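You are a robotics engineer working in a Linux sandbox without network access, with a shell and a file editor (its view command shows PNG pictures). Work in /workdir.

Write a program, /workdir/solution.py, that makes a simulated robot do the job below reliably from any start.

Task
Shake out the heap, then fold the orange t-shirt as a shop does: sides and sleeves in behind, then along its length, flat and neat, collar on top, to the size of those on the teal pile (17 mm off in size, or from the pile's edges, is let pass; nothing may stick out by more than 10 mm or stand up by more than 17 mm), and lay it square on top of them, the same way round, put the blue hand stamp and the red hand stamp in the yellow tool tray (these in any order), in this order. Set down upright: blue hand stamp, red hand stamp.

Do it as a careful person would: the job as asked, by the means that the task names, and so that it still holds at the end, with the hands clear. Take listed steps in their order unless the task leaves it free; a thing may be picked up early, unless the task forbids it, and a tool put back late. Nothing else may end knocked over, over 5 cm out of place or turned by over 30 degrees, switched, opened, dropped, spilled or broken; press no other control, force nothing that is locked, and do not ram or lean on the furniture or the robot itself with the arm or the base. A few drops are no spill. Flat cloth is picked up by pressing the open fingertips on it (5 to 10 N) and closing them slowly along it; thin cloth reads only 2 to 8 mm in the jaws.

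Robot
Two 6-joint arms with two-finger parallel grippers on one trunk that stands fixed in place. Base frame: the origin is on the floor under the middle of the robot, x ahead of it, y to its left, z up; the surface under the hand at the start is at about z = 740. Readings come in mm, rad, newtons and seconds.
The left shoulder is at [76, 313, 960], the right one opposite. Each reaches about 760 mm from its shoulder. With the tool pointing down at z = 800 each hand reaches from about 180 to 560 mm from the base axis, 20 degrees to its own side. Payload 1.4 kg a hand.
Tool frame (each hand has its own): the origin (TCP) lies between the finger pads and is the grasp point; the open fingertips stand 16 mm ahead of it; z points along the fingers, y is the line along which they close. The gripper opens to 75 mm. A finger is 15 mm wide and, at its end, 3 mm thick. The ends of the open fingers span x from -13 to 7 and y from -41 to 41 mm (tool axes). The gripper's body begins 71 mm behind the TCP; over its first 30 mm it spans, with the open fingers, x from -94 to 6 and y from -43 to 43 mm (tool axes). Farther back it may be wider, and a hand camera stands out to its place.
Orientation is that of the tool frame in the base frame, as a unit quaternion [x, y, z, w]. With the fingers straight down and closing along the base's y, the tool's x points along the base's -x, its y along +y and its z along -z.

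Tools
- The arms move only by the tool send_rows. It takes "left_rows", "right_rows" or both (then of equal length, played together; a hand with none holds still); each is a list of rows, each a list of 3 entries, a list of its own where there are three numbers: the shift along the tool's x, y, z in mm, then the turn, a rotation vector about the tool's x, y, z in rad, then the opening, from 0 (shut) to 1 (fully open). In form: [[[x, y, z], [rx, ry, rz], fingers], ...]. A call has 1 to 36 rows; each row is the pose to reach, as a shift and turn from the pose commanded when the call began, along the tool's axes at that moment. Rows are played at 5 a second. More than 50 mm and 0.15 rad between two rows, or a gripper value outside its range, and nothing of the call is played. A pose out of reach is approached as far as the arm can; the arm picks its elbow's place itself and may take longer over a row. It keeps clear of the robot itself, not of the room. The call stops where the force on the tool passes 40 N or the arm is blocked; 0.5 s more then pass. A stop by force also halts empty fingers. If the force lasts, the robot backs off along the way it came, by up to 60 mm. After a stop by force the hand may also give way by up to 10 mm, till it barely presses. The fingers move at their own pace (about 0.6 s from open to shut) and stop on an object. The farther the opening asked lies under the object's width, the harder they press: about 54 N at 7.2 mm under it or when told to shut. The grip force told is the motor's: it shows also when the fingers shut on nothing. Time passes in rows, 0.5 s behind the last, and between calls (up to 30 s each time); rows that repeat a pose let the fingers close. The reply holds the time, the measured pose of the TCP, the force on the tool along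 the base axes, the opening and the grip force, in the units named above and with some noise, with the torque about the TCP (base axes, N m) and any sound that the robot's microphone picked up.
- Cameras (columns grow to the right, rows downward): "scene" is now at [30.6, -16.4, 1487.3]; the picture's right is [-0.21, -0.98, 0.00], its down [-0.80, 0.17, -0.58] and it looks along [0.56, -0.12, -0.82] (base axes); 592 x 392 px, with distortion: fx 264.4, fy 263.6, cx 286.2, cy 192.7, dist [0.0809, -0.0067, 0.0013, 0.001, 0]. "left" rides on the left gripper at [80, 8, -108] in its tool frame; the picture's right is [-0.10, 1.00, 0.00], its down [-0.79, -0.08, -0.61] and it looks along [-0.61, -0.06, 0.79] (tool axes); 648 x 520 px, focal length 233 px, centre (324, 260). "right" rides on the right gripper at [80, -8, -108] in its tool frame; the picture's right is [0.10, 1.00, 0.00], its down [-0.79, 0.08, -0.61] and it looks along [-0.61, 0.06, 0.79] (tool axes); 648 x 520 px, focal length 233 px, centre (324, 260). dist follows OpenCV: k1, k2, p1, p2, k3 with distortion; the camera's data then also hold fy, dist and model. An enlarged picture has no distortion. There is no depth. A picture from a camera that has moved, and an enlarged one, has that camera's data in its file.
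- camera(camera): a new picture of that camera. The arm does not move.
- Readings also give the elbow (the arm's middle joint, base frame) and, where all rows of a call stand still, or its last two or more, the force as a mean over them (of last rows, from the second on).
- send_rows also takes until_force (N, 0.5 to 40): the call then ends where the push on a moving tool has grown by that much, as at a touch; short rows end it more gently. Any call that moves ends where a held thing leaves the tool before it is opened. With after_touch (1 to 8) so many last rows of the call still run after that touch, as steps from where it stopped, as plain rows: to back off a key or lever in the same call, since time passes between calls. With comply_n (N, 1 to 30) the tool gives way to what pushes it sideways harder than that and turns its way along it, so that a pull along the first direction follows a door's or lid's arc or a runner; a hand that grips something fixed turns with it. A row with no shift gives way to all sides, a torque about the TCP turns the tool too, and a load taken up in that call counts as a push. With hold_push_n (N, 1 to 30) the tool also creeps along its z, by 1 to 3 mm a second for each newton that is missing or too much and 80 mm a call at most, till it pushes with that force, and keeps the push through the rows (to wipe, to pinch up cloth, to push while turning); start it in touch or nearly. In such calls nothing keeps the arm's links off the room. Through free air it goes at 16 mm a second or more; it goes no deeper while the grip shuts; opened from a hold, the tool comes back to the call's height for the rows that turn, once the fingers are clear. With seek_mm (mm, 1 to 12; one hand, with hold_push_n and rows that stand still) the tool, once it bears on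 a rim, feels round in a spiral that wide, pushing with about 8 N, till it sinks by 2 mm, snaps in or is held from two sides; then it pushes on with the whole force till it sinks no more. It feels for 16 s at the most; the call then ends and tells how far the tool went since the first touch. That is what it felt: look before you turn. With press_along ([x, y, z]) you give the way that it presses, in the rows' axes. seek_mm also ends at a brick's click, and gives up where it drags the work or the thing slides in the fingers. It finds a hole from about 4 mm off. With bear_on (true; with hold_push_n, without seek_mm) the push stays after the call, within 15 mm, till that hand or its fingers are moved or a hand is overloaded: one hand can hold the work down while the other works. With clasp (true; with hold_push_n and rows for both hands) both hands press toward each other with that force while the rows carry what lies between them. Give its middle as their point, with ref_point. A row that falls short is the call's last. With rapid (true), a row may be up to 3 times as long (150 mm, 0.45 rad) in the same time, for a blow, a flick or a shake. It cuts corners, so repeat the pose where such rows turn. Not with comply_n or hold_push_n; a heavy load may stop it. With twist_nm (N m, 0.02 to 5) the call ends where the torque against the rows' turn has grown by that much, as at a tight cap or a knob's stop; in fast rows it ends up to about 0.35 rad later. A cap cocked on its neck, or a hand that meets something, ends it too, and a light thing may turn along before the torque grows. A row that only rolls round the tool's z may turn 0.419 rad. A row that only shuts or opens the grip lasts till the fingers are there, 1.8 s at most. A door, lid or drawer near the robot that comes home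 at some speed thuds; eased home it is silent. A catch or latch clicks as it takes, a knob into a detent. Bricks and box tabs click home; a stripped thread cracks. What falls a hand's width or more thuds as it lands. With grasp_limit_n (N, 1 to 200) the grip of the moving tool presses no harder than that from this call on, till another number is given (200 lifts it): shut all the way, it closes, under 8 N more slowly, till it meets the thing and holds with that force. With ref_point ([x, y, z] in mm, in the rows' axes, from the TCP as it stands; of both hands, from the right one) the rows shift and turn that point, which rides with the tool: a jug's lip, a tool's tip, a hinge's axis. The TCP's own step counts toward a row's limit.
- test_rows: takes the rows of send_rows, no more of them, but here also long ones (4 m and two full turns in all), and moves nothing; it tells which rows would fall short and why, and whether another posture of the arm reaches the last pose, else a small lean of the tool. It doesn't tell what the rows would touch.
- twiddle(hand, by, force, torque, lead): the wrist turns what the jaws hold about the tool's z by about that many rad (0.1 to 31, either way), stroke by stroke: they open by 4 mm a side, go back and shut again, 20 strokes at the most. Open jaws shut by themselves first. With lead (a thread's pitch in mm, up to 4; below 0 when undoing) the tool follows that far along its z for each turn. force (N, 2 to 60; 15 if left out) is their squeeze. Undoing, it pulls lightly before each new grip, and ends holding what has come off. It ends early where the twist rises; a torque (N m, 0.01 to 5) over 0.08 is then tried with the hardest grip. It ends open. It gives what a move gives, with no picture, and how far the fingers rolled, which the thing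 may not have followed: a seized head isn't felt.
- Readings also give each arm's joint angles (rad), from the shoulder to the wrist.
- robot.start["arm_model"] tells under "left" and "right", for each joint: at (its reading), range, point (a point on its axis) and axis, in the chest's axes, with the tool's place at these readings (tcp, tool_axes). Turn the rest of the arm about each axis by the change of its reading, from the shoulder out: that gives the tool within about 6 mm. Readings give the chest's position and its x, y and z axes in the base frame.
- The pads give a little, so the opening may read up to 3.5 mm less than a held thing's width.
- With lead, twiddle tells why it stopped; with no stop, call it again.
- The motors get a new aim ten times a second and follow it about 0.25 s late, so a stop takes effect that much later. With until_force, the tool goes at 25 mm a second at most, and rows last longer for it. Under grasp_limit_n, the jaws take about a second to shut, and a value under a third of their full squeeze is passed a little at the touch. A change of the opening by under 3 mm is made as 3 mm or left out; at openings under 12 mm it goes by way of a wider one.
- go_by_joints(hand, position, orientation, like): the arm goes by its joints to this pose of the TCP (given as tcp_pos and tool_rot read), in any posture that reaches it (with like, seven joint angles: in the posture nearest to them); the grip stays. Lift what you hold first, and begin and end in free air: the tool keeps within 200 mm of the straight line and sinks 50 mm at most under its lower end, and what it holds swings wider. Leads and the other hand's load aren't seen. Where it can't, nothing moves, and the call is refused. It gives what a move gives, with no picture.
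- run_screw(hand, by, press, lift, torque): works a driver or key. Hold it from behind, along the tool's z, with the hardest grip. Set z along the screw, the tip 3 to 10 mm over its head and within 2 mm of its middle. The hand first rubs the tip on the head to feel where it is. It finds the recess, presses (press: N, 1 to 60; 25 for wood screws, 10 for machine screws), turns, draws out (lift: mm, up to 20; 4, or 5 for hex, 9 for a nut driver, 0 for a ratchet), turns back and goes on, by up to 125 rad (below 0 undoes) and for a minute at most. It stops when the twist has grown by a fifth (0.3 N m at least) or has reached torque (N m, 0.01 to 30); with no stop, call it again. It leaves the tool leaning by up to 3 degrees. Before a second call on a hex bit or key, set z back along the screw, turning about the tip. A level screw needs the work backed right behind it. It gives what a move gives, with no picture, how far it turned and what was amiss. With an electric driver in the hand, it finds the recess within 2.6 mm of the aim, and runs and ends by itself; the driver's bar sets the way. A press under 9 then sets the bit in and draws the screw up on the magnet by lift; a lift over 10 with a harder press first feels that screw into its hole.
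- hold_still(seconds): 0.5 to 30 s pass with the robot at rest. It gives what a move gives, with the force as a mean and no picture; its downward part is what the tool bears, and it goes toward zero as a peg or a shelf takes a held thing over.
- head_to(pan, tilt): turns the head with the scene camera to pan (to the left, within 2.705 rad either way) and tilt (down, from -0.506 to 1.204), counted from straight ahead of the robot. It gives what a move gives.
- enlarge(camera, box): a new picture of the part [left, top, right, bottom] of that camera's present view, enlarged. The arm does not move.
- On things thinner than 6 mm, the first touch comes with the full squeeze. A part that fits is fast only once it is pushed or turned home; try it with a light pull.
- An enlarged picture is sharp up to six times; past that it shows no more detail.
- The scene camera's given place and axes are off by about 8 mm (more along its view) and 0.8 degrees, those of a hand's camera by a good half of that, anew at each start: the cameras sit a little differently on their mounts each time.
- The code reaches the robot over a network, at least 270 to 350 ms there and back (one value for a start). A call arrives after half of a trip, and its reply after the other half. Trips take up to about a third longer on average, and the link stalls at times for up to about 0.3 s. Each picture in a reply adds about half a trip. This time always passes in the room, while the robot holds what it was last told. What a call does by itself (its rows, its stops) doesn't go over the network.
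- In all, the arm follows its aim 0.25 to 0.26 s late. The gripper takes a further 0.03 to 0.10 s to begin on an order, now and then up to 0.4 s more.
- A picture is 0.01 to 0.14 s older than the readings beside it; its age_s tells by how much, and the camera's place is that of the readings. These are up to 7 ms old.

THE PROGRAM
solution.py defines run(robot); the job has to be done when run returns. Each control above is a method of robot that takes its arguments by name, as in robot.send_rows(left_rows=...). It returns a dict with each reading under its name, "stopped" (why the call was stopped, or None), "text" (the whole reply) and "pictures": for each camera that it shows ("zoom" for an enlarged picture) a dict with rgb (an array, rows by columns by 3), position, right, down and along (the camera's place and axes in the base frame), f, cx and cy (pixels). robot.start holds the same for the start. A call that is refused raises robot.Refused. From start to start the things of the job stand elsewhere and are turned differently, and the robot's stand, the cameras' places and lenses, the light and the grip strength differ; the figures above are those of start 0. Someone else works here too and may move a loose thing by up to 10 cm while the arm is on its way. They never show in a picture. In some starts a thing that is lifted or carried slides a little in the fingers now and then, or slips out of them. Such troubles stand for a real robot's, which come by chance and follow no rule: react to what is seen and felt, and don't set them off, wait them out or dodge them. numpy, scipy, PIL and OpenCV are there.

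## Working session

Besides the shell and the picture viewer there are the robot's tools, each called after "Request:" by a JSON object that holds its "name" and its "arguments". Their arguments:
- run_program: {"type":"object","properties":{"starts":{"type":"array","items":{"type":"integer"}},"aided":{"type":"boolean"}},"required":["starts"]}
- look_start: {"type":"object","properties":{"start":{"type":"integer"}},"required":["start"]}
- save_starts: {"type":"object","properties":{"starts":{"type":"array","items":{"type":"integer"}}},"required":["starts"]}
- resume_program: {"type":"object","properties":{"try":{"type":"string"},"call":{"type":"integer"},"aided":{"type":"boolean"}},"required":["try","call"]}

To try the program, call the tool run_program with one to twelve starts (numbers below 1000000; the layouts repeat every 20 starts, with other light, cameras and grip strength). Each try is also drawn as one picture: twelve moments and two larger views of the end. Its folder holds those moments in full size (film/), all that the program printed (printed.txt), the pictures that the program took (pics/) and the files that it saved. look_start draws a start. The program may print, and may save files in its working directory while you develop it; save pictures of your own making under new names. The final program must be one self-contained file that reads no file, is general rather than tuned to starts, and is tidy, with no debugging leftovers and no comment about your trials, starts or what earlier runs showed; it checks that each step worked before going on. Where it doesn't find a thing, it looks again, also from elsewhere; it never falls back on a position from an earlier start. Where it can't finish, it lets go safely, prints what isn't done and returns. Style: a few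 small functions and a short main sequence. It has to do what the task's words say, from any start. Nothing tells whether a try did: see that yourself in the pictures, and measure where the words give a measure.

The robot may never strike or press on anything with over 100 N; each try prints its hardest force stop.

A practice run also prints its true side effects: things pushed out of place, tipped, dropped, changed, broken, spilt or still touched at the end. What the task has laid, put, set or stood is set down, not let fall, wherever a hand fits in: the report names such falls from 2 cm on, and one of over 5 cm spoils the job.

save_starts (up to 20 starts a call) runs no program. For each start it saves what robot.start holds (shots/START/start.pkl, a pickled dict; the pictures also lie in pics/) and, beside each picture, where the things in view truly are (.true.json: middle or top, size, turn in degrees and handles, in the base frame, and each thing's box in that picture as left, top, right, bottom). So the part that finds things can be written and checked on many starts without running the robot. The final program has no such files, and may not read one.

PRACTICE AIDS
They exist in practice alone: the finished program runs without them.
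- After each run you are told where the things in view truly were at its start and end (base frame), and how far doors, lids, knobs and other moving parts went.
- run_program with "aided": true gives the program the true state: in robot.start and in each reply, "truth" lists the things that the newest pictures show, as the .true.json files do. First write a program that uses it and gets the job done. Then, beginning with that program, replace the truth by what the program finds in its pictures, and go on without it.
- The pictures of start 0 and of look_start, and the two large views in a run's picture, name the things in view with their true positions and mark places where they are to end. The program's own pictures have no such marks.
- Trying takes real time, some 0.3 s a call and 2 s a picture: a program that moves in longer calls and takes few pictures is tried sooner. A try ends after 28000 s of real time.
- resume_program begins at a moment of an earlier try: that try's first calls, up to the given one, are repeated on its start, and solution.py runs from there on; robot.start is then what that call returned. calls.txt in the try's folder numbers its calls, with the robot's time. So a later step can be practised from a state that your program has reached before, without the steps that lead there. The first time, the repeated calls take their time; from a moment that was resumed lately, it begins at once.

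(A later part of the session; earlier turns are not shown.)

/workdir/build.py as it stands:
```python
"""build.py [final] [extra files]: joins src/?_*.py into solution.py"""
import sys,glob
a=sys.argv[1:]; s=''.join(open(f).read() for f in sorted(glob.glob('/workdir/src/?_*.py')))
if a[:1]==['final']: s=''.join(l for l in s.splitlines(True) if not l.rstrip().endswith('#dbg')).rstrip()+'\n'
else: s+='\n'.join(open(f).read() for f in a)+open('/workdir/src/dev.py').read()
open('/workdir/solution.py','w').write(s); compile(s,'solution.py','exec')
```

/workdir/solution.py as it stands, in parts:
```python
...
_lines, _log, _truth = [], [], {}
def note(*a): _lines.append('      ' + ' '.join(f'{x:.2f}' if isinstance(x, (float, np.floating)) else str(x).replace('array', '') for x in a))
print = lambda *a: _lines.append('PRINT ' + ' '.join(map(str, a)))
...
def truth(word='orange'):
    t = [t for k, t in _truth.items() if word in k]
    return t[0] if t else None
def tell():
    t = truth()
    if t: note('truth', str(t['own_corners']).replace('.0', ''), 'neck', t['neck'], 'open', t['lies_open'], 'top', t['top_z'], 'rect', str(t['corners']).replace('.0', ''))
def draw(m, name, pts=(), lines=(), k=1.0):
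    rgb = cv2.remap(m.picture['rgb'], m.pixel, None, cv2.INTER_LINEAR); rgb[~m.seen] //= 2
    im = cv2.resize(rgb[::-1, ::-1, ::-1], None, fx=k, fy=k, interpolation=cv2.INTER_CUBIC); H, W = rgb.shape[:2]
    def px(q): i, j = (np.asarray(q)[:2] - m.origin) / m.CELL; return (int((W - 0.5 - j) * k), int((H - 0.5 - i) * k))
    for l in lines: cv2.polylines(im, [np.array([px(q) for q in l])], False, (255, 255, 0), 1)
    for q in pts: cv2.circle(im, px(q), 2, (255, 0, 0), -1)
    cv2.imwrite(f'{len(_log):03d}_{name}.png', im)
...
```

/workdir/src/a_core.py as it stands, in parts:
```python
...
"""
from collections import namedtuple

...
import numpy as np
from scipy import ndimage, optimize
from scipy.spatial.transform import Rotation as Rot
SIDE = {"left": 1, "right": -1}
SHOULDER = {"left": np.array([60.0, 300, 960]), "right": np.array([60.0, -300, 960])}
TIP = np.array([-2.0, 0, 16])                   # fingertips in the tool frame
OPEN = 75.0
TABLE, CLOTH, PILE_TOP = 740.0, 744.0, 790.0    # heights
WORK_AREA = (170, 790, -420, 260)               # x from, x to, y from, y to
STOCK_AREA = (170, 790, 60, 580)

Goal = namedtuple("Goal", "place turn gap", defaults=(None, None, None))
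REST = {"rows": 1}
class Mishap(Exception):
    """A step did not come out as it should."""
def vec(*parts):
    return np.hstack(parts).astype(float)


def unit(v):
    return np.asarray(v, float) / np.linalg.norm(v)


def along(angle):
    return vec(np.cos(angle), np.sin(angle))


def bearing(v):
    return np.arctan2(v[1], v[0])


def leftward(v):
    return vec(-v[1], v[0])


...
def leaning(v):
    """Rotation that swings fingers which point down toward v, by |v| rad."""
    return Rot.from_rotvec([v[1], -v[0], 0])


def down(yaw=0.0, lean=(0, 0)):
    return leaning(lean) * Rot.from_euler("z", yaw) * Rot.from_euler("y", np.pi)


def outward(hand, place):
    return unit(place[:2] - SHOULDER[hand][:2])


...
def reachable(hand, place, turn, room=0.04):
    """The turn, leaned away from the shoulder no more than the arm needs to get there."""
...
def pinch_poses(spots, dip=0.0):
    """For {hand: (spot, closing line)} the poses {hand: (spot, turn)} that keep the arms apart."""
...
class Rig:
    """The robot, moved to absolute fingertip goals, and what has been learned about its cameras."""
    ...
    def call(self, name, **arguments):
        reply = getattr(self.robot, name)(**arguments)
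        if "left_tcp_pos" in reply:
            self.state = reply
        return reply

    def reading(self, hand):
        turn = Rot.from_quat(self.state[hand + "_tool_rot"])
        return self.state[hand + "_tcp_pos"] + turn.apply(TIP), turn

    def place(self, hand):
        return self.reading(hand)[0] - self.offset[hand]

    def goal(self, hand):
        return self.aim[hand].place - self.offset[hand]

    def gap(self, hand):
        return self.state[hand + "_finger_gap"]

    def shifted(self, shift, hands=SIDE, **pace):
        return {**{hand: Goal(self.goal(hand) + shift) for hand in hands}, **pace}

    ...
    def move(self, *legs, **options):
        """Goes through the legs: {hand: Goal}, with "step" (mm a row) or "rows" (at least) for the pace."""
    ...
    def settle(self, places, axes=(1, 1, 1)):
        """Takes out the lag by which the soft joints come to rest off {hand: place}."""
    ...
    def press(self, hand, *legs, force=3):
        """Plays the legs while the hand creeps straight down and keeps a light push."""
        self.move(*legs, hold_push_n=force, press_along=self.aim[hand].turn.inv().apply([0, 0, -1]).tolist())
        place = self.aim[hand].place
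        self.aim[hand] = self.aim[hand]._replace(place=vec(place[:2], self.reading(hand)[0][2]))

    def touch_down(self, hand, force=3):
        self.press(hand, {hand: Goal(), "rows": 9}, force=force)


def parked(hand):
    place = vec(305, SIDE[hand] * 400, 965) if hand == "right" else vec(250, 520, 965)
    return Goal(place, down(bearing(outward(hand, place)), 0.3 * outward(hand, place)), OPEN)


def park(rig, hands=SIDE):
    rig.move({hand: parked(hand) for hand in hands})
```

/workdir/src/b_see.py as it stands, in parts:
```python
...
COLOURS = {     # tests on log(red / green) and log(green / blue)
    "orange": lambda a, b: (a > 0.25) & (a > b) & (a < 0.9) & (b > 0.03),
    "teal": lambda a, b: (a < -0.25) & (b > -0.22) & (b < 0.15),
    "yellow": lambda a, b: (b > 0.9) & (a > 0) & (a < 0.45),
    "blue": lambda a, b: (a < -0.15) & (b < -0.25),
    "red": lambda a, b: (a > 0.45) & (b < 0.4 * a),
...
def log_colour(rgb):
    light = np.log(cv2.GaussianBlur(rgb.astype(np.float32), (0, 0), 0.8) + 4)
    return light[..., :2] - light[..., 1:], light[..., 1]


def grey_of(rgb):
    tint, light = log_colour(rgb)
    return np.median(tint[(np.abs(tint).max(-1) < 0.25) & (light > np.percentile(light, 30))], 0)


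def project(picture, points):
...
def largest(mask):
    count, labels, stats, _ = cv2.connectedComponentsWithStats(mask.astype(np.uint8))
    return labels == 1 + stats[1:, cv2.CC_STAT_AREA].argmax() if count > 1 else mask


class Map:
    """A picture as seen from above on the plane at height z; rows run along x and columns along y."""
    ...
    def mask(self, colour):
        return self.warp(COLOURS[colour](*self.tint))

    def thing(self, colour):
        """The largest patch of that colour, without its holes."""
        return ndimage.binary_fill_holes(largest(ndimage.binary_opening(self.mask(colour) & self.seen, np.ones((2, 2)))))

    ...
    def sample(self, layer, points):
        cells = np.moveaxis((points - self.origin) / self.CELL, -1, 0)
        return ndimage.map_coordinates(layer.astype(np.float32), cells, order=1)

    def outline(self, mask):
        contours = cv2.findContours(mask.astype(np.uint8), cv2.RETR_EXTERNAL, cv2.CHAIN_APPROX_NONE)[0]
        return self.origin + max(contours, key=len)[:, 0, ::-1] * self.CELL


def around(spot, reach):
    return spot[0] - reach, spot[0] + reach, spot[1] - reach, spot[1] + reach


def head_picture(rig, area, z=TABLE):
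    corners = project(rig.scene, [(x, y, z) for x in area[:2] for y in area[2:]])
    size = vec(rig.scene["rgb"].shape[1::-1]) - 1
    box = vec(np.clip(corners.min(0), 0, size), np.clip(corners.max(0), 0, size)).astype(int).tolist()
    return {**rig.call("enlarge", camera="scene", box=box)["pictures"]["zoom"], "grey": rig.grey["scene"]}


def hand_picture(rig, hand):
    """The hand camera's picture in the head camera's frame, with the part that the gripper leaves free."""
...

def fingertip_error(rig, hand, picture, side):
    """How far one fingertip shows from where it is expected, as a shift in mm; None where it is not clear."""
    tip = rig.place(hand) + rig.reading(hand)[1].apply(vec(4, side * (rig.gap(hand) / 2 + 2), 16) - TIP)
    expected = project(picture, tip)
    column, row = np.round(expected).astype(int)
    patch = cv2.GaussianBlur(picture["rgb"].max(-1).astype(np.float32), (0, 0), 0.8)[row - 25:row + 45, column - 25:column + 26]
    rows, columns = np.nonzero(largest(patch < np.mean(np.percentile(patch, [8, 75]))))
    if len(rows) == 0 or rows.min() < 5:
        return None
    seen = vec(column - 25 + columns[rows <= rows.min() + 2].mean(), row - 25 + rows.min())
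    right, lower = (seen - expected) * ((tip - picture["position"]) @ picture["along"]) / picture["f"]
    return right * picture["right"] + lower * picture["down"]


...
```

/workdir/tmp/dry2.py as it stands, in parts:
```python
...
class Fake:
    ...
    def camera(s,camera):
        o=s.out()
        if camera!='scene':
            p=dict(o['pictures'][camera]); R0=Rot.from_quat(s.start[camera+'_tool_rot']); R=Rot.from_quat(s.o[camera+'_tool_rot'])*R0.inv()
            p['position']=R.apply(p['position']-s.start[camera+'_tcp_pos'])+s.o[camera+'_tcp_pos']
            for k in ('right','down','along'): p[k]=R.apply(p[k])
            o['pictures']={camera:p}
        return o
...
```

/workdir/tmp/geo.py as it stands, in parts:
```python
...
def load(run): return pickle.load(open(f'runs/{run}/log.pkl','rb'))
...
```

View /workdir/tmp/s.png

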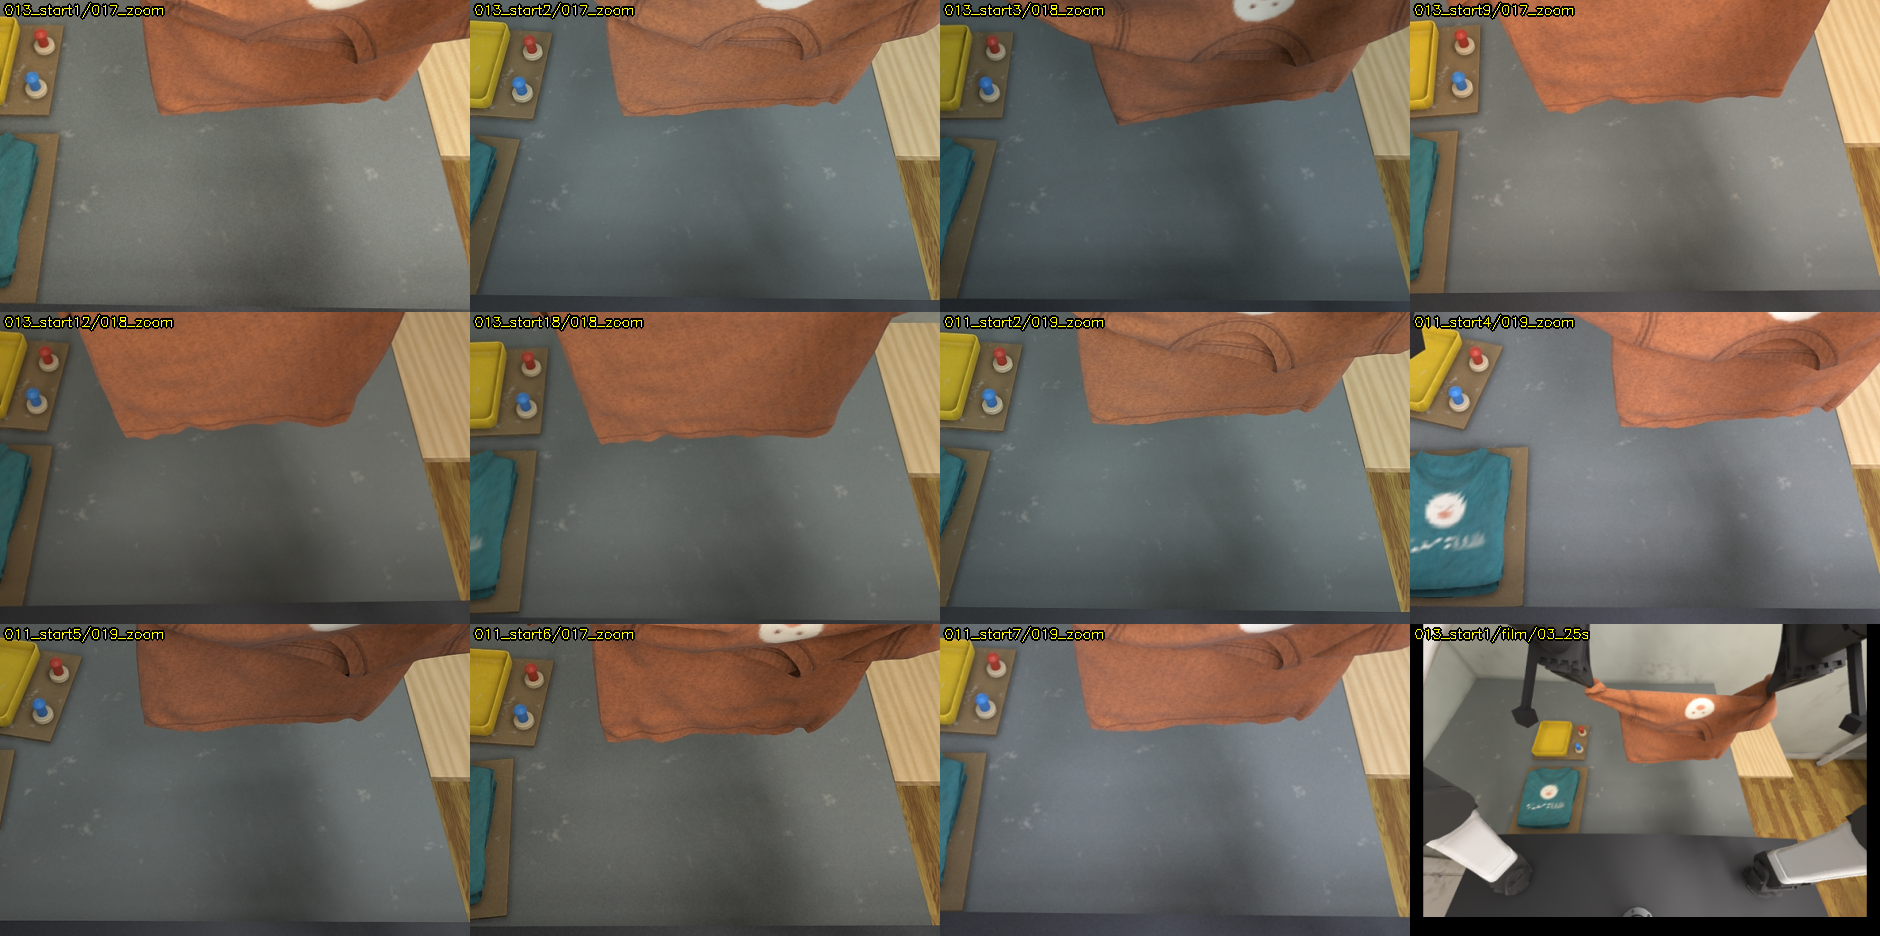

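```bash
cd /workdir; python3 - <<'E'
s=open('src/a_core.py').read()
s=s.replace('''        place = self.aim[hand].place
        self.aim[hand] = self.aim[hand]._replace(place=vec(place[:2], self.reading(hand)[0][2]))
''','''        place = self.reading(hand)[0]
        give = ((place - SHOULDER[hand])[:2]**2).sum() / 16300      # the aim stays so far under the fingertips
        self.aim[hand] = self.aim[hand]._replace(place=vec(self.aim[hand].place[:2], place[2] - give))
''')
open('src/a_core.py','w').write(s)
s=open('src/b_see.py').read()
i=s.index('def fingertip_error')
s=s[:i]+'''def fingertip_pixel(picture, expected):
    """The point of the dark finger that reaches up into the picture near the expected pixel."""
    left, top = np.round(expected).astype(int) - 28
    patch = cv2.GaussianBlur(picture["rgb"].max(-1).astype(np.float32), (0, 0), 0.8)[top:top + 74, left:left + 57]
    rows, columns = np.nonzero(largest(patch < np.mean(np.percentile(patch, [8, 75]))))
    return vec(left + columns[rows <= rows.min() + 2].mean(), top + rows.min())


def calibrate_hand(rig, hand):
    """Sets the hand camera's place right by the two fingertips; False where they do not show clearly."""
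    picture, turn = hand_picture(rig, hand), rig.reading(hand)[1]
    rig.grey[hand] = grey_of(picture["rgb"][:int(picture["cy"])])
    tips = rig.place(hand) + turn.apply([vec(4, side * (rig.gap(hand) / 2 + 2.5), 16) - TIP for side in (1, -1)])
    seen = [fingertip_pixel(picture, pixel) for pixel in project(picture, tips)]
    fit = optimize.least_squares(lambda shift: (project(picture, tips - shift) - seen).ravel(), np.zeros(3))
    note("tips", hand, fit.x, fit.fun)  #dbg
    if np.abs(fit.fun).max() > 1.6 or np.linalg.norm(fit.x) > 22:
        return False
    rig.mount[hand] += turn.inv().apply(fit.x)
    return True


def aim_head(rig, pan):
    rig.call("head_to", pan=pan, tilt=1.05)
    rig.scene = rig.call("camera", camera="scene")["pictures"]["scene"]


def calibrate(rig):
    hands = list(SIDE)
    for x, y in ((440, 0), (480, -50), (380, 30)):
        if hands:
            rig.move({hand: Goal(vec(x, y + (30 if hand == "left" else -200), 950), down(), OPEN) for hand in hands}, REST)
            hands = [hand for hand in hands if not calibrate_hand(rig, hand)]
    park(rig)
    aim_head(rig, 0.0)
    rig.grey["scene"] = grey_of(head_picture(rig, WORK_AREA)["rgb"])


def look(rig, colour="orange", heights=(CLOTH,), area=WORK_AREA, least=8000):
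    """Map with the largest thing of a colour, cut to what it covers at all the heights; else it looks about."""
    for pan in (None, 0.4, -0.4, 0.0):
        if pan is not None:
            area = WHOLE_TABLE
            aim_head(rig, pan)
        picture = head_picture(rig, area)
        views = [Map(picture, area, z) for z in heights]
        view = views[-1]
        view.shape = np.logical_and.reduce([layer.thing(colour) for layer in views])
        if view.area(view.shape) > least:
            view.edge, view.middle = view.outline(view.shape), view.xy[view.shape].mean(0)
            return view
    raise Mishap(f"nothing {colour} is to be seen")


def shift_seen(rig, hand, view, spot, colour="orange", spread=28, reach=36):
    """How far from the head camera's view the hand camera sees the thing round the spot, and the share that differs."""
    close = Map(hand_picture(rig, hand), around(spot, 2 * spread + reach), view.z)
    border = int(reach / Map.CELL)
    cells = close.xy[border:-border, border:-border]
    weight = np.exp(-((cells - spot)**2).sum(-1) / (2 * spread**2)).astype(np.float32)
    known = close.seen.astype(np.float32)
    agree = cv2.matchTemplate((2 * close.mask(colour).astype(np.float32) - 1) * known,
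                              (2 * view.sample(view.shape, cells) - 1) * weight, cv2.TM_CCORR)
    total = cv2.matchTemplate(known, weight, cv2.TM_CCORR)
    differ = np.where(total > 0.3 * weight.sum(), 0.5 - 0.5 * agree / np.maximum(total, 1), 1)
    shifts = (np.moveaxis(np.indices(differ.shape), 0, -1) - border) * Map.CELL
    best = np.unravel_index((differ + 0.03 * (shifts**2).sum(-1) / reach**2).argmin(), differ.shape)
    note("register", hand, shifts[best], "differ", f"{differ[best]:.3f}", "offset", rig.offset[hand], "hand off spot", rig.place(hand)[:2] - spot - shifts[best])  #dbg
    draw(close, "reg" + hand[0], [spot + shifts[best], rig.place(hand)], [view.edge + shifts[best]], 2)  #dbg
    return shifts[best], differ[best]


def shows_print(rig, low, high):
    """Whether the white print shows on cloth that lies or hangs between two corners of a box."""
    picture = head_picture(rig, (low[0], high[0], low[1], high[1]), (low[2], high[2]))
    tint, light = log_colour(picture["rgb"])
    cloth = largest(COLOURS["orange"](*np.moveaxis(tint - picture["grey"], -1, 0)))
    if not cloth.any():
        return False
    body = np.zeros(cloth.shape, np.uint8)
    cv2.fillConvexPoly(body, cv2.convexHull(cv2.findNonZero(cloth.astype(np.uint8))), 1)
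    white = (body > 0) & (light > np.median(light[cloth]) + 0.45) & (np.abs(tint - picture["grey"]).max(-1) < 0.2)
    share = largest(white & ndimage.binary_fill_holes(cloth | white) & ~ndimage.binary_propagation(
        white & ~ndimage.binary_erosion(body, iterations=2), mask=white)).sum() / cloth.sum()
    note("print share", f"{share:.4f}", f"{white.sum() / cloth.sum():.4f}")  #dbg
    return share > 0.006


class Frame:
    """Shirt coordinates: u runs from the collar's peaks toward the hem, v to the left of that."""

    def __init__(self, origin, angle):
        self.origin, self.angle = origin, angle
        self.axes = np.array([along(angle), leftward(along(angle))])

    def at(self, u, v, *z):
        return vec(self.origin + vec(u, v) @ self.axes, *z)

    def local(self, points):
        return (points - self.origin) @ self.axes.T

    def span(self, edge, axis, stations):
        """Least and greatest u (axis 0) or v (axis 1) of an outline, at each station of the other coordinate."""
        points = self.local(edge)
        cuts = [points[np.abs(points[:, 1 - axis] - station) < 3, axis] for station in stations]
        if any(len(cut) == 0 for cut in cuts):
            raise Mishap("the shirt does not lie as expected")
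        return np.array([(cut.min(), cut.max()) for cut in cuts])

    def fitted(self, edge, stations):
        """This frame moved onto the outline: midway between its sides at the stations, and to its collar."""
        frame = self
        for _ in range(2):
            slope, middle = stats.theilslopes(frame.span(edge, 1, stations).mean(1), stations, method="joint")[:2]
            frame = Frame(frame.at(0, middle), frame.angle + np.arctan(slope))
            peaks = [frame.span(edge, 0, side * np.arange(30, 71, 5))[:, 0].min() for side in (1, -1)]
            frame = Frame(frame.at(np.mean(peaks), 0), frame.angle)
        return frame


def farthest(edge, near, direction, within):
    points = edge[np.linalg.norm(edge - near, axis=1) < within]
    if len(points) == 0:
        raise Mishap("the cloth is not where it was left")
    return points[points @ direction > (points @ direction).max() - 1.5].mean(0)


def find_hem(view):
    """The corners of a straight edge as long as the hem, with square corners, and its outward normal; or None."""
    best = (0.0, None, None)
    deep, wide = np.meshgrid(np.arange(-72, 25, 6.0), np.arange(-180, 181, 6.0), indexing="ij")
    inside, outside = (deep < -10) & (np.abs(wide) < 142), (deep > 10) | (np.abs(wide) > 172)
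    corner = 1 + 3 * (np.abs(wide) > 110)
    for first in view.edge[::6]:
        for second in view.edge[::6][np.abs(np.linalg.norm(view.edge[::6] - first, axis=1) - 305) < 25]:
            across = unit(first - second)
            out = -leftward(across)
            cloth = view.sample(view.shape, (first + second) / 2 + deep[..., None] * out + wide[..., None] * across)
            score = min(np.average(cloth[inside], weights=corner[inside]), 1 - np.average(cloth[outside], weights=corner[outside]))
            best = max(best, (score + 0.01 * out[0], first, second), key=lambda found: found[0])
    score, first, second = best
    note("hem score", f"{score:.3f}", first, second)  #dbg
    if score < 0.95:
        return None
    across = unit(first - second)
    out = -leftward(across)
    return farthest(view.edge, first, unit(out + across), 35), farthest(view.edge, second, unit(out - across), 35), out


'''
s=s.replace('''def head_picture(rig, area, z=TABLE):
    corners = project(rig.scene, [(x, y, z) for x in area[:2] for y in area[2:]])''','''def head_picture(rig, area, heights=(TABLE, PILE_TOP)):
    corners = project(rig.scene, [(x, y, z) for x in area[:2] for y in area[2:] for z in heights])''')
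s=s.replace('''"grey": rig.grey["scene"]}''','''"grey": rig.grey.get("scene")}''')
s=s.replace('count, labels, stats, _ =','count, labels, sizes, _ =').replace('1 + stats[1:','1 + sizes[1:')
open('src/b_see.py','w').write(s)
s=open('src/a_core.py').read()
s=s.replace('import ndimage, optimize','import ndimage, optimize, stats').replace('STOCK_AREA = (170, 790, 60, 580)\n','STOCK_AREA = (170, 790, 60, 580)\nWHOLE_TABLE = (170, 900, -420, 800)\n')
open('src/a_core.py','w').write(s)
E
cat > src/c_shake.py <<'E'
# ---------------------------------------------------------------- handling cloth

def pinch(rig, view, poses, gap, thickness=(0.6, 12), align=True):
    """Pinches the cloth up at {hand: (spot, turn)}, each hand guided onto its spot by its own camera."""
    def above(hand, height):
        spot, turn = poses[hand]
        return vec(spot, TABLE + 1 + height + max(turn.apply([x, y, 0])[2] for x in (-5, 5) for y in (-gap / 2, gap / 2)))

    def miss(hand):
        if align:
            shift, differ = shift_seen(rig, hand, view, poses[hand][0])
            if differ > 0.25:
                raise Mishap("the cloth is not where it was seen")
            rig.offset[hand][:2] += shift
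        return vec(poses[hand][0] - rig.place(hand)[:2], 0)

    rig.move({hand: Goal(above(hand, 110), poses[hand][1], gap) for hand in poses},
             {hand: Goal(above(hand, 26)) for hand in poses}, REST)
    for hand in poses:
        error, legs = miss(hand), []
        for _ in range(3):
            ready = vec((rig.place(hand) + error + 0.9 * (rig.goal(hand) - rig.place(hand)))[:2], above(hand, 8)[2])
            rig.move(*legs, {hand: Goal(ready + [0, 0, 14])}, {hand: Goal(ready)})
            rig.touch_down(hand)
            rig.offset[hand][2] = np.clip(rig.reading(hand)[0][2] - above(hand, 0)[2], -14, 14)
            error = miss(hand)
            if np.linalg.norm(error) < 5:
                break
            legs = [{hand: Goal(vec(rig.goal(hand)[:2], ready[2] + 14))}]
        rig.press(hand, *[{hand: Goal(gap=opening)} for opening in (*np.arange(gap - 9, 13, -9), 0)], {"rows": 2})
        if not thickness[0] < rig.gap(hand) < thickness[1]:
            raise Mishap(f"the {hand} hand did not get hold of the cloth")


def check_hold(rig, hands=SIDE):
    if any(rig.gap(hand) < 0.5 for hand in hands):
        raise Mishap("the cloth slipped from the fingers")


def let_go(rig, hands=SIDE):
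    """Opens the hands where they are, lifts them off and parks them."""
    rig.move({hand: Goal(gap=max(36, rig.aim[hand].gap)) for hand in hands}, REST, rig.shifted(vec(0, 0, 40), hands, rows=2),
             {hand: Goal(vec(rig.goal(hand)[:2], max(900, rig.goal(hand)[2] + 40))) for hand in hands},
             {hand: parked(hand) for hand in hands})


def pair(x, y, z, width, turn=0.0, toe=None, **pace):
    """Both hands, so far apart about a middle, on a line that is turned from the y axis."""
    half = vec(leftward(along(turn)) * width / 2, 0)
    return {**{hand: Goal(vec(x, y, z) + side * half, None if toe is None else down(turn / 2 - side * toe))
               for hand, side in SIDE.items()}, **pace}


def hang(rig, x, y, z, width, widest):
    """Lifts the held cloth clear, draws it taut and shakes it; gives the distance between the hands."""
    apart = rig.goal("left") - rig.goal("right")
    turn, start = bearing(apart) - np.pi / 2, np.linalg.norm(apart)
    rig.move(rig.shifted(vec(0, 0, 70), rows=3), pair(400, y + 30 * abs(turn), 1000, min(start, width), 0.55 * turn, 0.3),
             pair(x, y, z, width, toe=0.25))
    check_hold(rig)
    while width < widest:
        width += 30
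        rig.move(pair(x, y, z, width), REST)
        pull = sum(side * (rig.goal(hand) - rig.place(hand))[1] for hand, side in SIDE.items())
        if pull > 17:
            width -= pull - 10
            break
    rig.move(*[pair(x + swing, y, z, width, step=140) for swing in (60, -60, 60, -60, 60, -60, 0)], {"rows": 3}, rapid=True)
    check_hold(rig)
    return width


def turn_round(rig):
    """Lays the held edge down along x and takes it again with the hands exchanged."""
    def turned(y, z, turn):
        leg = pair(420, y, z, 320, turn, 0.3)
        return {**leg, "left": Goal(leg["left"].place, down(0, (0, -0.5)))}

    rig.move(pair(420, -130, 1120, 320, 0.0, 0.3), turned(-150, 1080, 0.8), turned(-130, 940, 1.2), turned(-60, 830, 1.5),
             turned(20, 775, 1.57), turned(30, 760, 1.57))
    left_at = {"left": rig.place("right")[:2], "right": rig.place("left")[:2]}
    let_go(rig)
    view = look(rig)
    spots = {}
    for hand, side in SIDE.items():
        out = unit(vec(side, 0.7))
        spots[hand] = farthest(view.edge, left_at[hand], out, 70) - 12 * out, out
    draw(view, "turn", [spot for spot, _ in spots.values()] + list(left_at.values())); tell()  #dbg
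    pinch(rig, view, pinch_poses(spots), 36)


def open_up(rig, view, y):
    """Lifts the heap by its two outermost points, shakes it and draws it down flat with its lower edge farthest."""
    apart = np.linalg.norm(view.edge[:, None] - view.edge[None], axis=-1)
    ends = sorted(view.edge[list(np.unravel_index(apart.argmax(), apart.shape))], key=lambda end: -end @ vec(0.3, 1))
    out = unit(ends[0] - ends[1])
    spots = {hand: (end - 11 * side * out, side * out) for (hand, side), end in zip(SIDE.items(), ends)}
    draw(view, "heap", [spot for spot, _ in spots.values()]); tell()  #dbg
    pinch(rig, view, pinch_poses(spots), 36)
    width = hang(rig, 400, y, 1170, 340, 460)
    if shows_print(rig, vec(360, y - 200, 900), vec(420, y + 200, 1190)):
        turn_round(rig)
        width = hang(rig, 400, y, 1170, 340, 460)
        shows_print(rig, vec(360, y - 200, 900), vec(420, y + 200, 1190)); tell()  #dbg
    rig.move(pair(620, y, 1130, width), pair(560, y, 1040, width), pair(330, y, 830, width), pair(270, y, 770, width, toe=0.7))
    let_go(rig)


def take_hem(rig, view, hem, y):
    """Hangs the shirt up by its hem corners with its back toward the robot."""
    *corners, out = hem
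    corners.sort(key=lambda corner: -corner @ vec(0.3, 1))
    across = unit(corners[0] - corners[1])
    spots = {hand: (corner - 9 * side * across - 9 * out, unit(side * across + 0.3 * out))
             for (hand, side), corner in zip(SIDE.items(), corners)}
    draw(view, "hem", [spot for spot, _ in spots.values()]); tell()  #dbg
    pinch(rig, view, pinch_poses(spots), 36)
    hang(rig, 330, y, 1250, 240, 300)
    if shows_print(rig, vec(300, y - 200, 800), vec(360, y + 200, 1100)):
        turn_round(rig)
        hang(rig, 330, y, 1250, 240, 300)


def lay_flat(rig, lane):
    """Swings the hanging shirt down on its face, collar first, till it lies open; the hands keep the hem."""
    def over(u, z, **pace):
        return pair(*lane.at(u, 0), z, 300, lane.angle, **pace)

    for attempt in range(4):
        rig.move(over(170, 1240), {"rows": 2}, over(-20, 1200, step=100), over(95, 1060, step=110),
                 over(380, 810, step=110), over(418, 758), rapid=True)
        check_hold(rig)
        view = look(rig)
        frame = lane.fitted(view.edge, np.arange(220, 361, 20))
        width = np.median(np.diff(frame.span(view.edge, 1, np.arange(220, 361, 20))))
        length = np.mean([frame.local(rig.place(hand)[:2])[0] for hand in SIDE])
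        reach = frame.local(view.edge)[:, 1]
        draw(view, "flat", [frame.at(0, 0), frame.at(436, 0), rig.place("left"), rig.place("right")]); tell(); note("flat", frame.origin, frame.angle, "width", width, "length", length, "sleeves", reach.max(), reach.min(), "area", view.area(view.shape))  #dbg
        if width > 310 and length > 405 and min(reach.max(), -reach.min()) > 220 - 10 * attempt:
            return frame
        rig.move(over(380, 830), over(200, 1100), over(100, 1250))
        hang_shake(rig, lane)
    raise Mishap("the shirt does not lie flat")


def hang_shake(rig, lane):
    rig.move(*[pair(*lane.at(100 + swing, 0), 1250, 300, lane.angle, step=140) for swing in (60, -60, 60, -60, 0)], {"rows": 3}, rapid=True)


def shake_out(rig, lane):
    """Takes the shirt from any heap to lying flat on its face, held by the hem; gives its frame."""
    y = lane.origin[1]
    for _ in range(5):
        view = look(rig)
        hem = find_hem(view)
        if hem:
            take_hem(rig, view, hem, y + 10)
            return lay_flat(rig, lane)
        open_up(rig, view, max(y - 25, -110))
    raise Mishap("the hem does not come free")


E
cat > src/d_fold.py <<'E'
# ---------------------------------------------------------------- folding

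def fold_hem_sides(rig, frame):
    """Carries each held hem corner over to near the middle line."""
    for hand, side in SIDE.items():
        u = frame.local(rig.goal(hand)[:2])[0]
        rig.move(*[{hand: Goal(frame.at(u - back, side * v, z))}
                   for back, v, z in ((4, 125, 790), (8, 75, 800), (3, 34, 765), (2, 22, 752))], REST)
        note("flap", hand, frame.local(rig.place(hand)[:2]), rig.place(hand)[2])  #dbg
        check_hold(rig, [hand])
        rig.move({hand: Goal(gap=30)}, {hand: Goal(frame.at(u + 4, side * 14, 790)), "rows": 2},
                 {hand: Goal(frame.at(u - 30, side * 20, 880))}, {hand: parked(hand)})


def fold_sleeve(rig, frame, hand):
    """Turns one sleeve, and the side below it, over onto the back."""
    view, side = look(rig), SIDE[hand]
    out = side * frame.axes[1]
    spot = farthest(view.edge, frame.at(104, side * 220), unit(out - 0.25 * frame.axes[0]), 90) - 9 * out
    u, v = frame.local(spot) * (1, side)
    end = frame.at(u - 4, side * (207 - v))
    draw(view, "sleeve", [spot, end]); tell()  #dbg
    poses = pinch_poses({hand: (spot, out)})
    pinch(rig, view, poses, 30)
    turn, inward = poses[hand][1], unit(end - spot)
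    arc = [{hand: Goal(vec(spot + (end - spot) * (1 - np.cos(angle)) / 2,
                           743 + 80 * np.sin(angle) + 12 * angle / np.pi + 8 * (angle < 1.6)),
                       leaning(0.5 * inward * -angle / np.pi) * turn), "step": 35} for angle in np.pi * np.arange(1, 7) / 6]
    rig.move(*arc, REST)
    note("sleeve", hand, u, v, "end", frame.local(rig.place(hand)[:2]), rig.place(hand)[2])  #dbg
    check_hold(rig, [hand])
    last = rig.goal(hand)
    rig.move({hand: Goal(gap=28)}, {hand: Goal(last + vec(20 * inward, 6)), "rows": 3},
             {hand: Goal(last + vec(20 * inward, 110), turn)}, {hand: parked(hand)})


def fold_length(rig, frame):
    """Takes the strip by its hem corners and lays the hem just short of the collar."""
    view = look(rig, heights=(CLOTH + 7,))
    frame = frame.fitted(view.edge, np.arange(60, 401, 20))
    sides = frame.span(view.edge, 1, np.arange(40, 421, 20))
    draw(view, "strip", [frame.at(0, 0), frame.at(436, 0)]); tell(); note("strip", frame.origin, frame.angle, "\n", sides.T.round(0))  #dbg
    right, left = np.median(sides[-4:-1], 0)
    middle = np.median(sides[1:7].mean(1))
    corners = {"left": left - 14, "right": right + 14}
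    spots = {hand: (frame.at(np.median(frame.span(view.edge, 0, v - SIDE[hand] * vec(0, 8, 16))[:, 1]) - 12, v),
                    SIDE[hand] * frame.axes[1] + 0.9 * frame.axes[0]) for hand, v in corners.items()}
    pinch(rig, view, pinch_poses(spots, dip=0.08), 54)

    def carried(hand, share, z, swivel):
        side, start = SIDE[hand], frame.local(spots[hand][0])
        u, v = start + (vec(86, middle + side * 63) - start) * share
        yaw = frame.angle - side * (0.75 + 1.55 * swivel)
        return Goal(frame.at(u, v + side * (8 + 10 * min(1, 2 * swivel)), z), down(yaw, 0.55 * along(yaw)))

    rig.move(*[{hand: carried(hand, *stage) for hand in SIDE} for stage in (
        (0.03, 780, 0), (0.15, 810, 0), (0.5, 815, 0), (0.72, 800, 0), (0.85, 790, 0.5), (0.95, 780, 0.9), (1, 768, 1))], REST)
    note("fold end", [(frame.local(rig.place(hand)[:2]), round(rig.place(hand)[2])) for hand in SIDE])  #dbg
    check_hold(rig)

    def away(u, v, z, turn=None, **pace):
        return {**{hand: Goal(rig.goal(hand) + vec(vec(u, side * v) @ frame.axes, z), turn and carried(hand, 1, 0, turn).turn)
                   for hand, side in SIDE.items()}, **pace}

    rig.move({hand: Goal(gap=28) for hand in SIDE}, away(-12, 4, 8, rows=3), away(0, 8, 60), away(30, 26, 160, 0.5),
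             {hand: parked(hand) for hand in SIDE})
    return frame


# ---------------------------------------------------------------- laying it on the pile

def find_pile(rig):
    """The frame of the pile's top shirt, whose collar points away from the robot."""
    view = look(rig, "teal", (759, 782), STOCK_AREA)
    frame = Frame(view.middle + (PACK[0] / 2, 0), np.pi).fitted(view.edge, np.arange(50, 191, 10))
    draw(view, "pile", [frame.at(0, 0), frame.at(229, 0)], [view.edge]); note("pile", frame.at(114.5, 0), frame.angle - np.pi, frame.span(view.edge, 0, [-50, 0, 50]).T, frame.span(view.edge, 1, [40, 110, 190]).T, truth("teal"))  #dbg
    return frame


def shoulder_turn(hand, angle, tip):
    """Jaws that close along the shirt and lean in from its sides, so that the two hands have room."""
    yaw = angle - SIDE[hand] * np.pi / 2
    return down(yaw, 0.5 * along(yaw) + tip * along(angle))


def lift_pack(rig, frame):
    """Pinches all layers at the shoulders and lifts the pack so that it hangs with its front to the robot."""
    view = look(rig, heights=(CLOTH + 11,))
    frame = frame.fitted(view.edge, np.arange(60, 191, 10))
    length = np.median(frame.span(view.edge, 0, np.arange(-60, 61, 15))[:, 1])
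    draw(view, "pack", [frame.at(0, 0), frame.at(length, 0)]); tell(); note("pack", frame.origin, frame.angle, "length", frame.span(view.edge, 0, np.arange(-75, 76, 15)).T.round(0), "\n", frame.span(view.edge, 1, np.arange(30, 211, 20)).T.round(0))  #dbg
    pinch(rig, view, {hand: (frame.at(43, side * 60), shoulder_turn(hand, frame.angle, 0.2)) for hand, side in SIDE.items()},
          70, (4.5, 16))
    rig.move(*[{hand: Goal(frame.at(43 + u, side * 67, z), shoulder_turn(hand, frame.angle, tip)) for hand, side in SIDE.items()}
               for u, z, tip in ((10, 790, 0.3), (40, 830, 0.3), (70, 890, 0.2), (130, 970, 0.1), (130, 1040, 0))])
    check_hold(rig)
    return length


def lay_on_pile(rig, pile, length):
    """Sets the fold down at the pile's near edge and lays the pack over toward the far one, till it lies square."""
    angle, near, far, ahead = pile.angle - np.pi, 0.0, 0.0, dict.fromkeys(SIDE, 0.0)

    def over(u, z, tip=0.0, left_yaw=0.8):
        share = np.clip((u - 50) / 150, 0, 1)
        leg = {hand: Goal(pile.at(u - ahead[hand], share * near + (1 - share) * far - side * 67, z), shoulder_turn(hand, angle, tip))
               for hand, side in SIDE.items()}
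        return {**leg, "left": Goal(leg["left"].place, down(angle - left_yaw, (tip, -0.45))), "step": 25}

    path = ((226, 975, 0, 0.8), (198, 958, 0, 0.9), (128, 897, -0.2, 1.2), (70, 830, -0.5, 1.5), (56, 802, -0.6, 1.57))
    rig.move({**over(118, 1030, 0, 1.2), "step": 35}, over(213, 1010))
    for attempt in range(3):
        rig.move(over(*path[0]), REST)
        rig.move(*[over(*stage) for stage in path[1:]], REST)
        check_hold(rig)
        view = look(rig, heights=(PILE_TOP + 12,), area=around(pile.at(115, 0), 170))
        fold = pile.span(view.edge, 0, vec(-60, -45, 45, 60))[:, 1].reshape(2, 2).mean(1) - (PACK[0] + length) / 2
        middle = pile.span(view.edge, 1, vec(90, 110, 170, 190)).mean(1).reshape(2, 2).mean(1)
        draw(view, "land", [pile.at(u, v) for u in (0, 229) for v in (-94, 94)] + [rig.place(h) for h in SIDE], k=2); tell(); note("land: fold", fold, "middle", middle, [(pile.local(rig.place(hand)[:2]), round(rig.place(hand)[2])) for hand in SIDE])  #dbg
        if max(np.abs(fold).max(), np.abs(middle).max()) < 6 or attempt == 2:
            break
        rig.move(*[over(*stage) for stage in path[-2::-1]], over(220, 1000))
        far, near = far - middle[0], near - middle[1]
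        ahead = {hand: ahead[hand] + error for hand, error in zip(SIDE, fold)}
    forward = vec(-pile.axes[0], 0)
    rig.move({hand: Goal(gap=26) for hand in SIDE}, rig.shifted(45 * forward, rows=4),
             {hand: Goal(rig.goal(hand) + 50 * forward + (0, side * 26, 140)) for hand, side in SIDE.items()},
             {hand: parked(hand) for hand in SIDE})
    view = look(rig, heights=(PILE_TOP + 12,), area=around(pile.at(115, 0), 170))  #dbg
    draw(view, "final", [pile.at(u, v) for u in (0, 229) for v in (-94, 94)], k=2); tell(); note("final", pile.span(view.edge, 0, np.arange(-75, 76, 15)).T.round(0), "\n", pile.span(view.edge, 1, np.arange(30, 211, 20)).T.round(0))  #dbg


E
cat > src/e_stamps.py <<'E'
# ---------------------------------------------------------------- the stamps

def stamp_turn(spot, lean):
    out = outward("left", spot)
    return down(bearing(out), lean * out)


def lean_for(spot):
    out = outward("left", spot)
    return np.arccos(-reachable("left", vec(spot, KNOB + 20), down(bearing(out)), 0.06).apply([0, 0, 1])[2])


def take_stamp(rig, colour, spot, lean):
    """Closes the left hand on the stamp's knob, after following it with the hand camera."""
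    def over(height):
        return vec(spot, KNOB + height) + stamp_turn(spot, lean).apply([0, 0, TIP[2]])

    rig.move({"left": Goal(vec(spot, 900), stamp_turn(spot, lean), 44)})
    for _ in range(5):
        rig.move({"left": Goal(over(42), stamp_turn(spot, lean))}, REST)
        close = Map(hand_picture(rig, "left"), around(spot, 130), HANDLE)
        handle = close.thing(colour)
        if close.area(handle) < 100:
            raise Mishap(f"the {colour} stamp is not under the hand")
        shift = close.xy[handle].mean(0) - spot
        draw(close, "stamp", [spot + shift], k=2); note("stamp", colour, spot, shift, close.area(handle), truth(colour)["centre"] if truth(colour) else "")  #dbg
        spot = spot + shift
        if np.linalg.norm(shift) < 8:
            break
    rig.move({"left": Goal(over(0) + rig.goal("left") - rig.place("left")), "rows": 3}, REST)
    rig.settle({"left": over(0)})
    hand_picture(rig, "left")  #dbg
    rig.move({"left": Goal(gap=0)}, {"rows": 2})
    if not 10 < rig.gap("left") < 30:
        raise Mishap(f"the hand did not close on the {colour} stamp")


def stand_stamp(rig, tray, spot, lean):
    """Carries the held stamp low over the tray's rim and lowers it till it stands."""
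    low = rig.place("left")[2]
    rig.move(rig.shifted(vec(0, 0, 52), ["left"], rows=3), REST)
    rig.settle({"left": vec(rig.place("left")[:2], low + 44)}, (0, 0, 1))
    for _ in range(3):
        tips = spot + stamp_turn(spot, lean).apply([0, 0, TIP[2]])[:2]
        rig.move({"left": Goal(vec(tips, rig.goal("left")[2]), stamp_turn(spot, lean)), "step": 30}, REST)
        shift, differ = shift_seen(rig, "left", tray, tray.middle, "yellow", 60, 110)
        if np.linalg.norm(shift) < 10 or differ > 0.2:
            break
        spot, tray = spot + shift, tray.moved(shift)
    rig.move(rig.shifted(vec(tips - rig.place("left")[:2], low + 16 - rig.place("left")[2]), ["left"], rows=2))
    rig.touch_down("left", 2)
    note("stood at", rig.place("left"), "taken at", low)  #dbg
    rig.move({"left": Goal(gap=44)}, {"rows": 2}, {"left": Goal(vec(rig.goal("left")[:2], low + 70)), "rows": 3},
             {"left": Goal(vec(rig.goal("left")[:2], 920))}, {"left": parked("left")})


def find_stamp(rig, colour):
    return look(rig, colour, (HANDLE,), STOCK_AREA, 150).middle


def put_stamp(rig, colour, end):
    """Stands one stamp in the far (end 1) or near (end -1) half of the tray."""
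    tray = look(rig, "yellow", (752, 779), STOCK_AREA)
    lengthwise = np.linalg.eigh(np.cov(tray.xy[tray.shape].T))[1][:, 1]
    target = tray.middle + 32 * end * lengthwise * np.sign(lengthwise[0])
    spot = find_stamp(rig, colour)
    lean = max(lean_for(spot), lean_for(target))
    note("tray", tray.middle, lengthwise, truth("tray"), "lean", lean)  #dbg
    take_stamp(rig, colour, spot, lean)
    stand_stamp(rig, tray, target, lean)


E
cat > src/f_main.py <<'E'
# ---------------------------------------------------------------- the job

def run(robot):
    rig = Rig(robot)
    calibrate(rig)
    pile = find_pile(rig)
    y = np.clip(pile.at(115, 0)[1] - 370, -130, -55)
    lane = Frame(vec(230, y), np.arctan2(-15 - y, 420) if y > -100 else 0.15)
    frame = shake_out(rig, lane)
    fold_hem_sides(rig, frame)
    for hand in SIDE:
        fold_sleeve(rig, frame, hand)
    frame = fold_length(rig, frame)
    pile = find_pile(rig)
    lay_on_pile(rig, pile, lift_pack(rig, frame))
    put_stamp(rig, "red", 1)
    put_stamp(rig, "blue", -1)
E
python3 - <<'E'
s=open('/workdir/src/a_core.py').read()
s=s.replace('WORK_AREA = (170','HANDLE, KNOB = 779.0, 786.0                     # heights of the middle and the knob of a stamp\'s handle\nPACK = (229, 189)                               # length and width of a folded shirt\nWORK_AREA = (170',1)
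open('/workdir/src/a_core.py','w').write(s)
s=open('/workdir/src/b_see.py').read()
s=s.replace('''    def outline(self, mask):''','''    def moved(self, shift):
        other = copy.copy(self)
        other.origin, other.xy, other.edge, other.middle = (part + shift for part in (self.origin, self.xy, self.edge, self.middle))
        return other

    def outline(self, mask):''')
open('/workdir/src/b_see.py','w').write(s)
s=open('/workdir/src/a_core.py').read()
s=s.replace('from collections','import copy\nfrom collections',1)
open('/workdir/src/a_core.py','w').write(s)
E
cat > exp/e2.py <<'E'
def experiment(robot):
    rig=Rig(robot); calibrate(rig); find_pile(rig)
    put_stamp(rig, "red", 1)
    put_stamp(rig, "blue", -1)
    draw(look(rig,'yellow',(779,),STOCK_AREA),'end')
E
python3 build.py exp/e2.py
cat > tmp/off1.py <<'E'
"""offline checks of the vision on earlier pictures"""
import sys,os,pickle,glob,time; sys.path.insert(0,'/workdir'); os.makedirs('/tmp/dry',exist_ok=True); os.chdir('/tmp/dry')
import solution as S, numpy as np
class R: pass
def rig_for(p):
    r=R(); r.grey={'scene':S.grey_of(p['rgb'])}; S.head_picture=lambda *a,**k:{**p,'grey':r.grey['scene']}; return r
for d in sorted(glob.glob('/workdir/runs/037_*')):
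    L=pickle.load(open(d+'/log.pkl','rb')); Z=[o for n,o in L if n=='enlarge']; T={}
    for n,o in L:
        for t in (o.get('truth') or [])[::-1]: T[t['name']]=t
    r=rig_for(Z[2]['pictures']['zoom']); f=S.find_pile(r)
    tray=S.look(r,'yellow',(752,779),S.STOCK_AREA); e=[np.array(T[c+' hand stamp']['centre'][:2])-S.find_stamp(r,c) for c in ('blue','red')]
    t=T['folded teal t-shirt']
    print(d[-8:],'stamps',*e,'tray',T['tray']['top'][:2]-tray.middle,'pile',t['centre'][:2]-f.at(114.5,0),'yaw %.1f'%(t['yaw']+90-np.degrees(f.angle-np.pi)),S._lines[-1][28:].split('{')[0].replace('\n',''))
for d in sorted(glob.glob('/workdir/runs/01[13]_*')):
    L=pickle.load(open(d+'/log.pkl','rb')); out=[]
    for i,(n,o) in enumerate(L):
        if n=='enlarge' and os.path.exists(d+f'/see{i+1:03d}.png'):
            r=rig_for(o['pictures']['zoom']); v=S.look(r); t=time.time(); h=S.find_hem(v); out.append(S._lines[-1].split()[2]+(' %d'%np.linalg.norm(h[0]-h[1]) if h else '')+' %.1fs'%(time.time()-t))
    print(d[-11:],out)
E
python3 tmp/off1.py
```

```text
7_start0 stamps [ -1.8 -15. ] [ -2.7 -15.6] tray [ -2.  -16.3] pile [  8.  -15.1] yaw -0.6 01 [[  0.3  12.   -0.3] [217.9 222.  223.2]] [[-90.4 -86.9 -80.4] [ 92.6  85.6  81.6]] None
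7_start1 stamps [-11.2  -7.3] [-16.   -5.8] tray [-15.8 -13.3] pile [  1.5 -16.8] yaw 2.0 0 [[  1.5  12.   -1.5] [232.5 235.5 234. ]] [[-95.2 -92.2 -84.7] [ 96.8  90.8  87.8]] None
_start10 stamps [-16.6  -5.9] [-18.2  -4.1] tray [-20.8  -7.7] pile [ -8.4 -13.1] yaw 1.7 03 [[  0.8  12.8  -0.8] [224.3 227.5 226. ]] [[-92.2 -88.6 -80.2] [ 93.9  87.1  85. ]] None
_start12 stamps [ -8.4 -13.5] [-11.2 -15.5] tray [ -9.2 -17. ] pile [  1.1 -16.6] yaw 0.7 03 [[  0.8  12.8  -0.7] [223.  227.5 226. ]] [[-91.2 -89.2 -80.7] [ 93.4  87.9  84.5]] None
_start15 stamps [ 7.7 -3.1] [ 8.3 -2.4] tray [ 8.7 -1. ] pile [14.5 -6.6] yaw 0.9 2 [[  0.6  13.5  -0.6] [218.1 222.1 222.9]] [[-88.6 -86.9 -79.4] [ 90.1  84.2  82.7]] None
7_start4 stamps [ 2.1 21.9] [ 3.4 22.6] tray [ 2.4 24.9] pile [ 7.6 17.3] yaw 0.5 6 [[  0.8  11.1  -0.8] [217.3 221.8 221.8]] [[-87.6 -85.8 -80.2] [ 90.   82.8  82.4]] None
7_start5 stamps [-1.3  0.4] [-2.   1.2] tray [-1.8 -0.7] pile [ 6.2 -6.4] yaw 1.8 01 [[  1.5  11.3  -1.5] [222.1 225.8 225.1]] [[-91.2 -88.7 -80. ] [ 93.4  88.3  83.5]] None
7_start9 stamps [-15.1  -5.6] [-19.3  -6.4] tray [-15.1  -8.4] pile [-3.  -7.8] yaw 0.6 6 [[  0.8  14.2  -0.8] [226.4 230.9 229.3]] [[-92.5 -89.2 -81.8] [ 92.5  86.8  85.1]] None
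/011_start0 ['0.923 0.1s']
/011_start1 ['1.010 318 0.5s', '1.001 306 0.4s']
011_start12 []
011_start15 []
011_start18 []
/011_start2 ['1.010 313 0.6s', '0.997 280 0.4s']
/011_start3 ['1.010 302 0.6s', '1.000 283 0.4s']
/011_start4 ['1.010 306 0.6s', '0.910 0.3s']
/011_start5 ['1.010 314 0.6s', '0.976 278 0.4s']
/011_start6 ['1.010 301 0.6s', '1.001 306 0.4s']
/011_start7 ['1.010 301 0.7s', '1.000 283 0.4s']
/011_start9 ['0.713 0.0s']
/013_start0 ['0.915 0.1s']
/013_start1 ['1.010 316 0.6s', '0.931 0.4s', '0.890 0.4s']
013_start12 ['1.010 313 0.4s', '1.010 319 0.4s']
013_start15 ['1.010 308 0.4s', '1.010 308 0.5s']
013_start18 ['1.010 313 0.4s', '1.010 308 0.5s']
/013_start2 ['1.010 296 0.6s', '0.932 0.3s', '0.898 0.5s']
/013_start3 ['0.984 296 0.6s', '0.876 0.2s', '0.978 305 0.3s']
/013_start9 ['1.010 319 0.4s', '1.010 323 0.3s']
```

```bash
cd /workdir; cat >> tmp/off1.py <<'E'
E
python3 - <<'E'
s=open('/workdir/tmp/off1.py').read()
s=s[:s.index("for d in sorted(glob.glob('/workdir/runs/01")]+"    v=S.look(r,'teal',(759,782),S.STOCK_AREA); print('   area',v.area(v.shape)**.5, 'stamp dist',np.linalg.norm(S.find_stamp(r,'red')-S.find_stamp(r,'blue')))\n"
open('/workdir/tmp/off1.py','w').write(s)
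E
python3 tmp/off1.py | grep area
```

```text
   area 190.4586569311041 stamp dist 90.82551302850759
   area 201.20139164528658 stamp dist 94.88849003141374
   area 194.24276048285557 stamp dist 91.91775889737787
   area 193.92975532393166 stamp dist 92.0643435382613
   area 189.2973850849504 stamp dist 89.43452097991612
   area 189.15469859350574 stamp dist 88.97278791680246
   area 193.238194982255 stamp dist 91.29647777721824
   area 195.1902917667782 stamp dist 93.6021515266443
```

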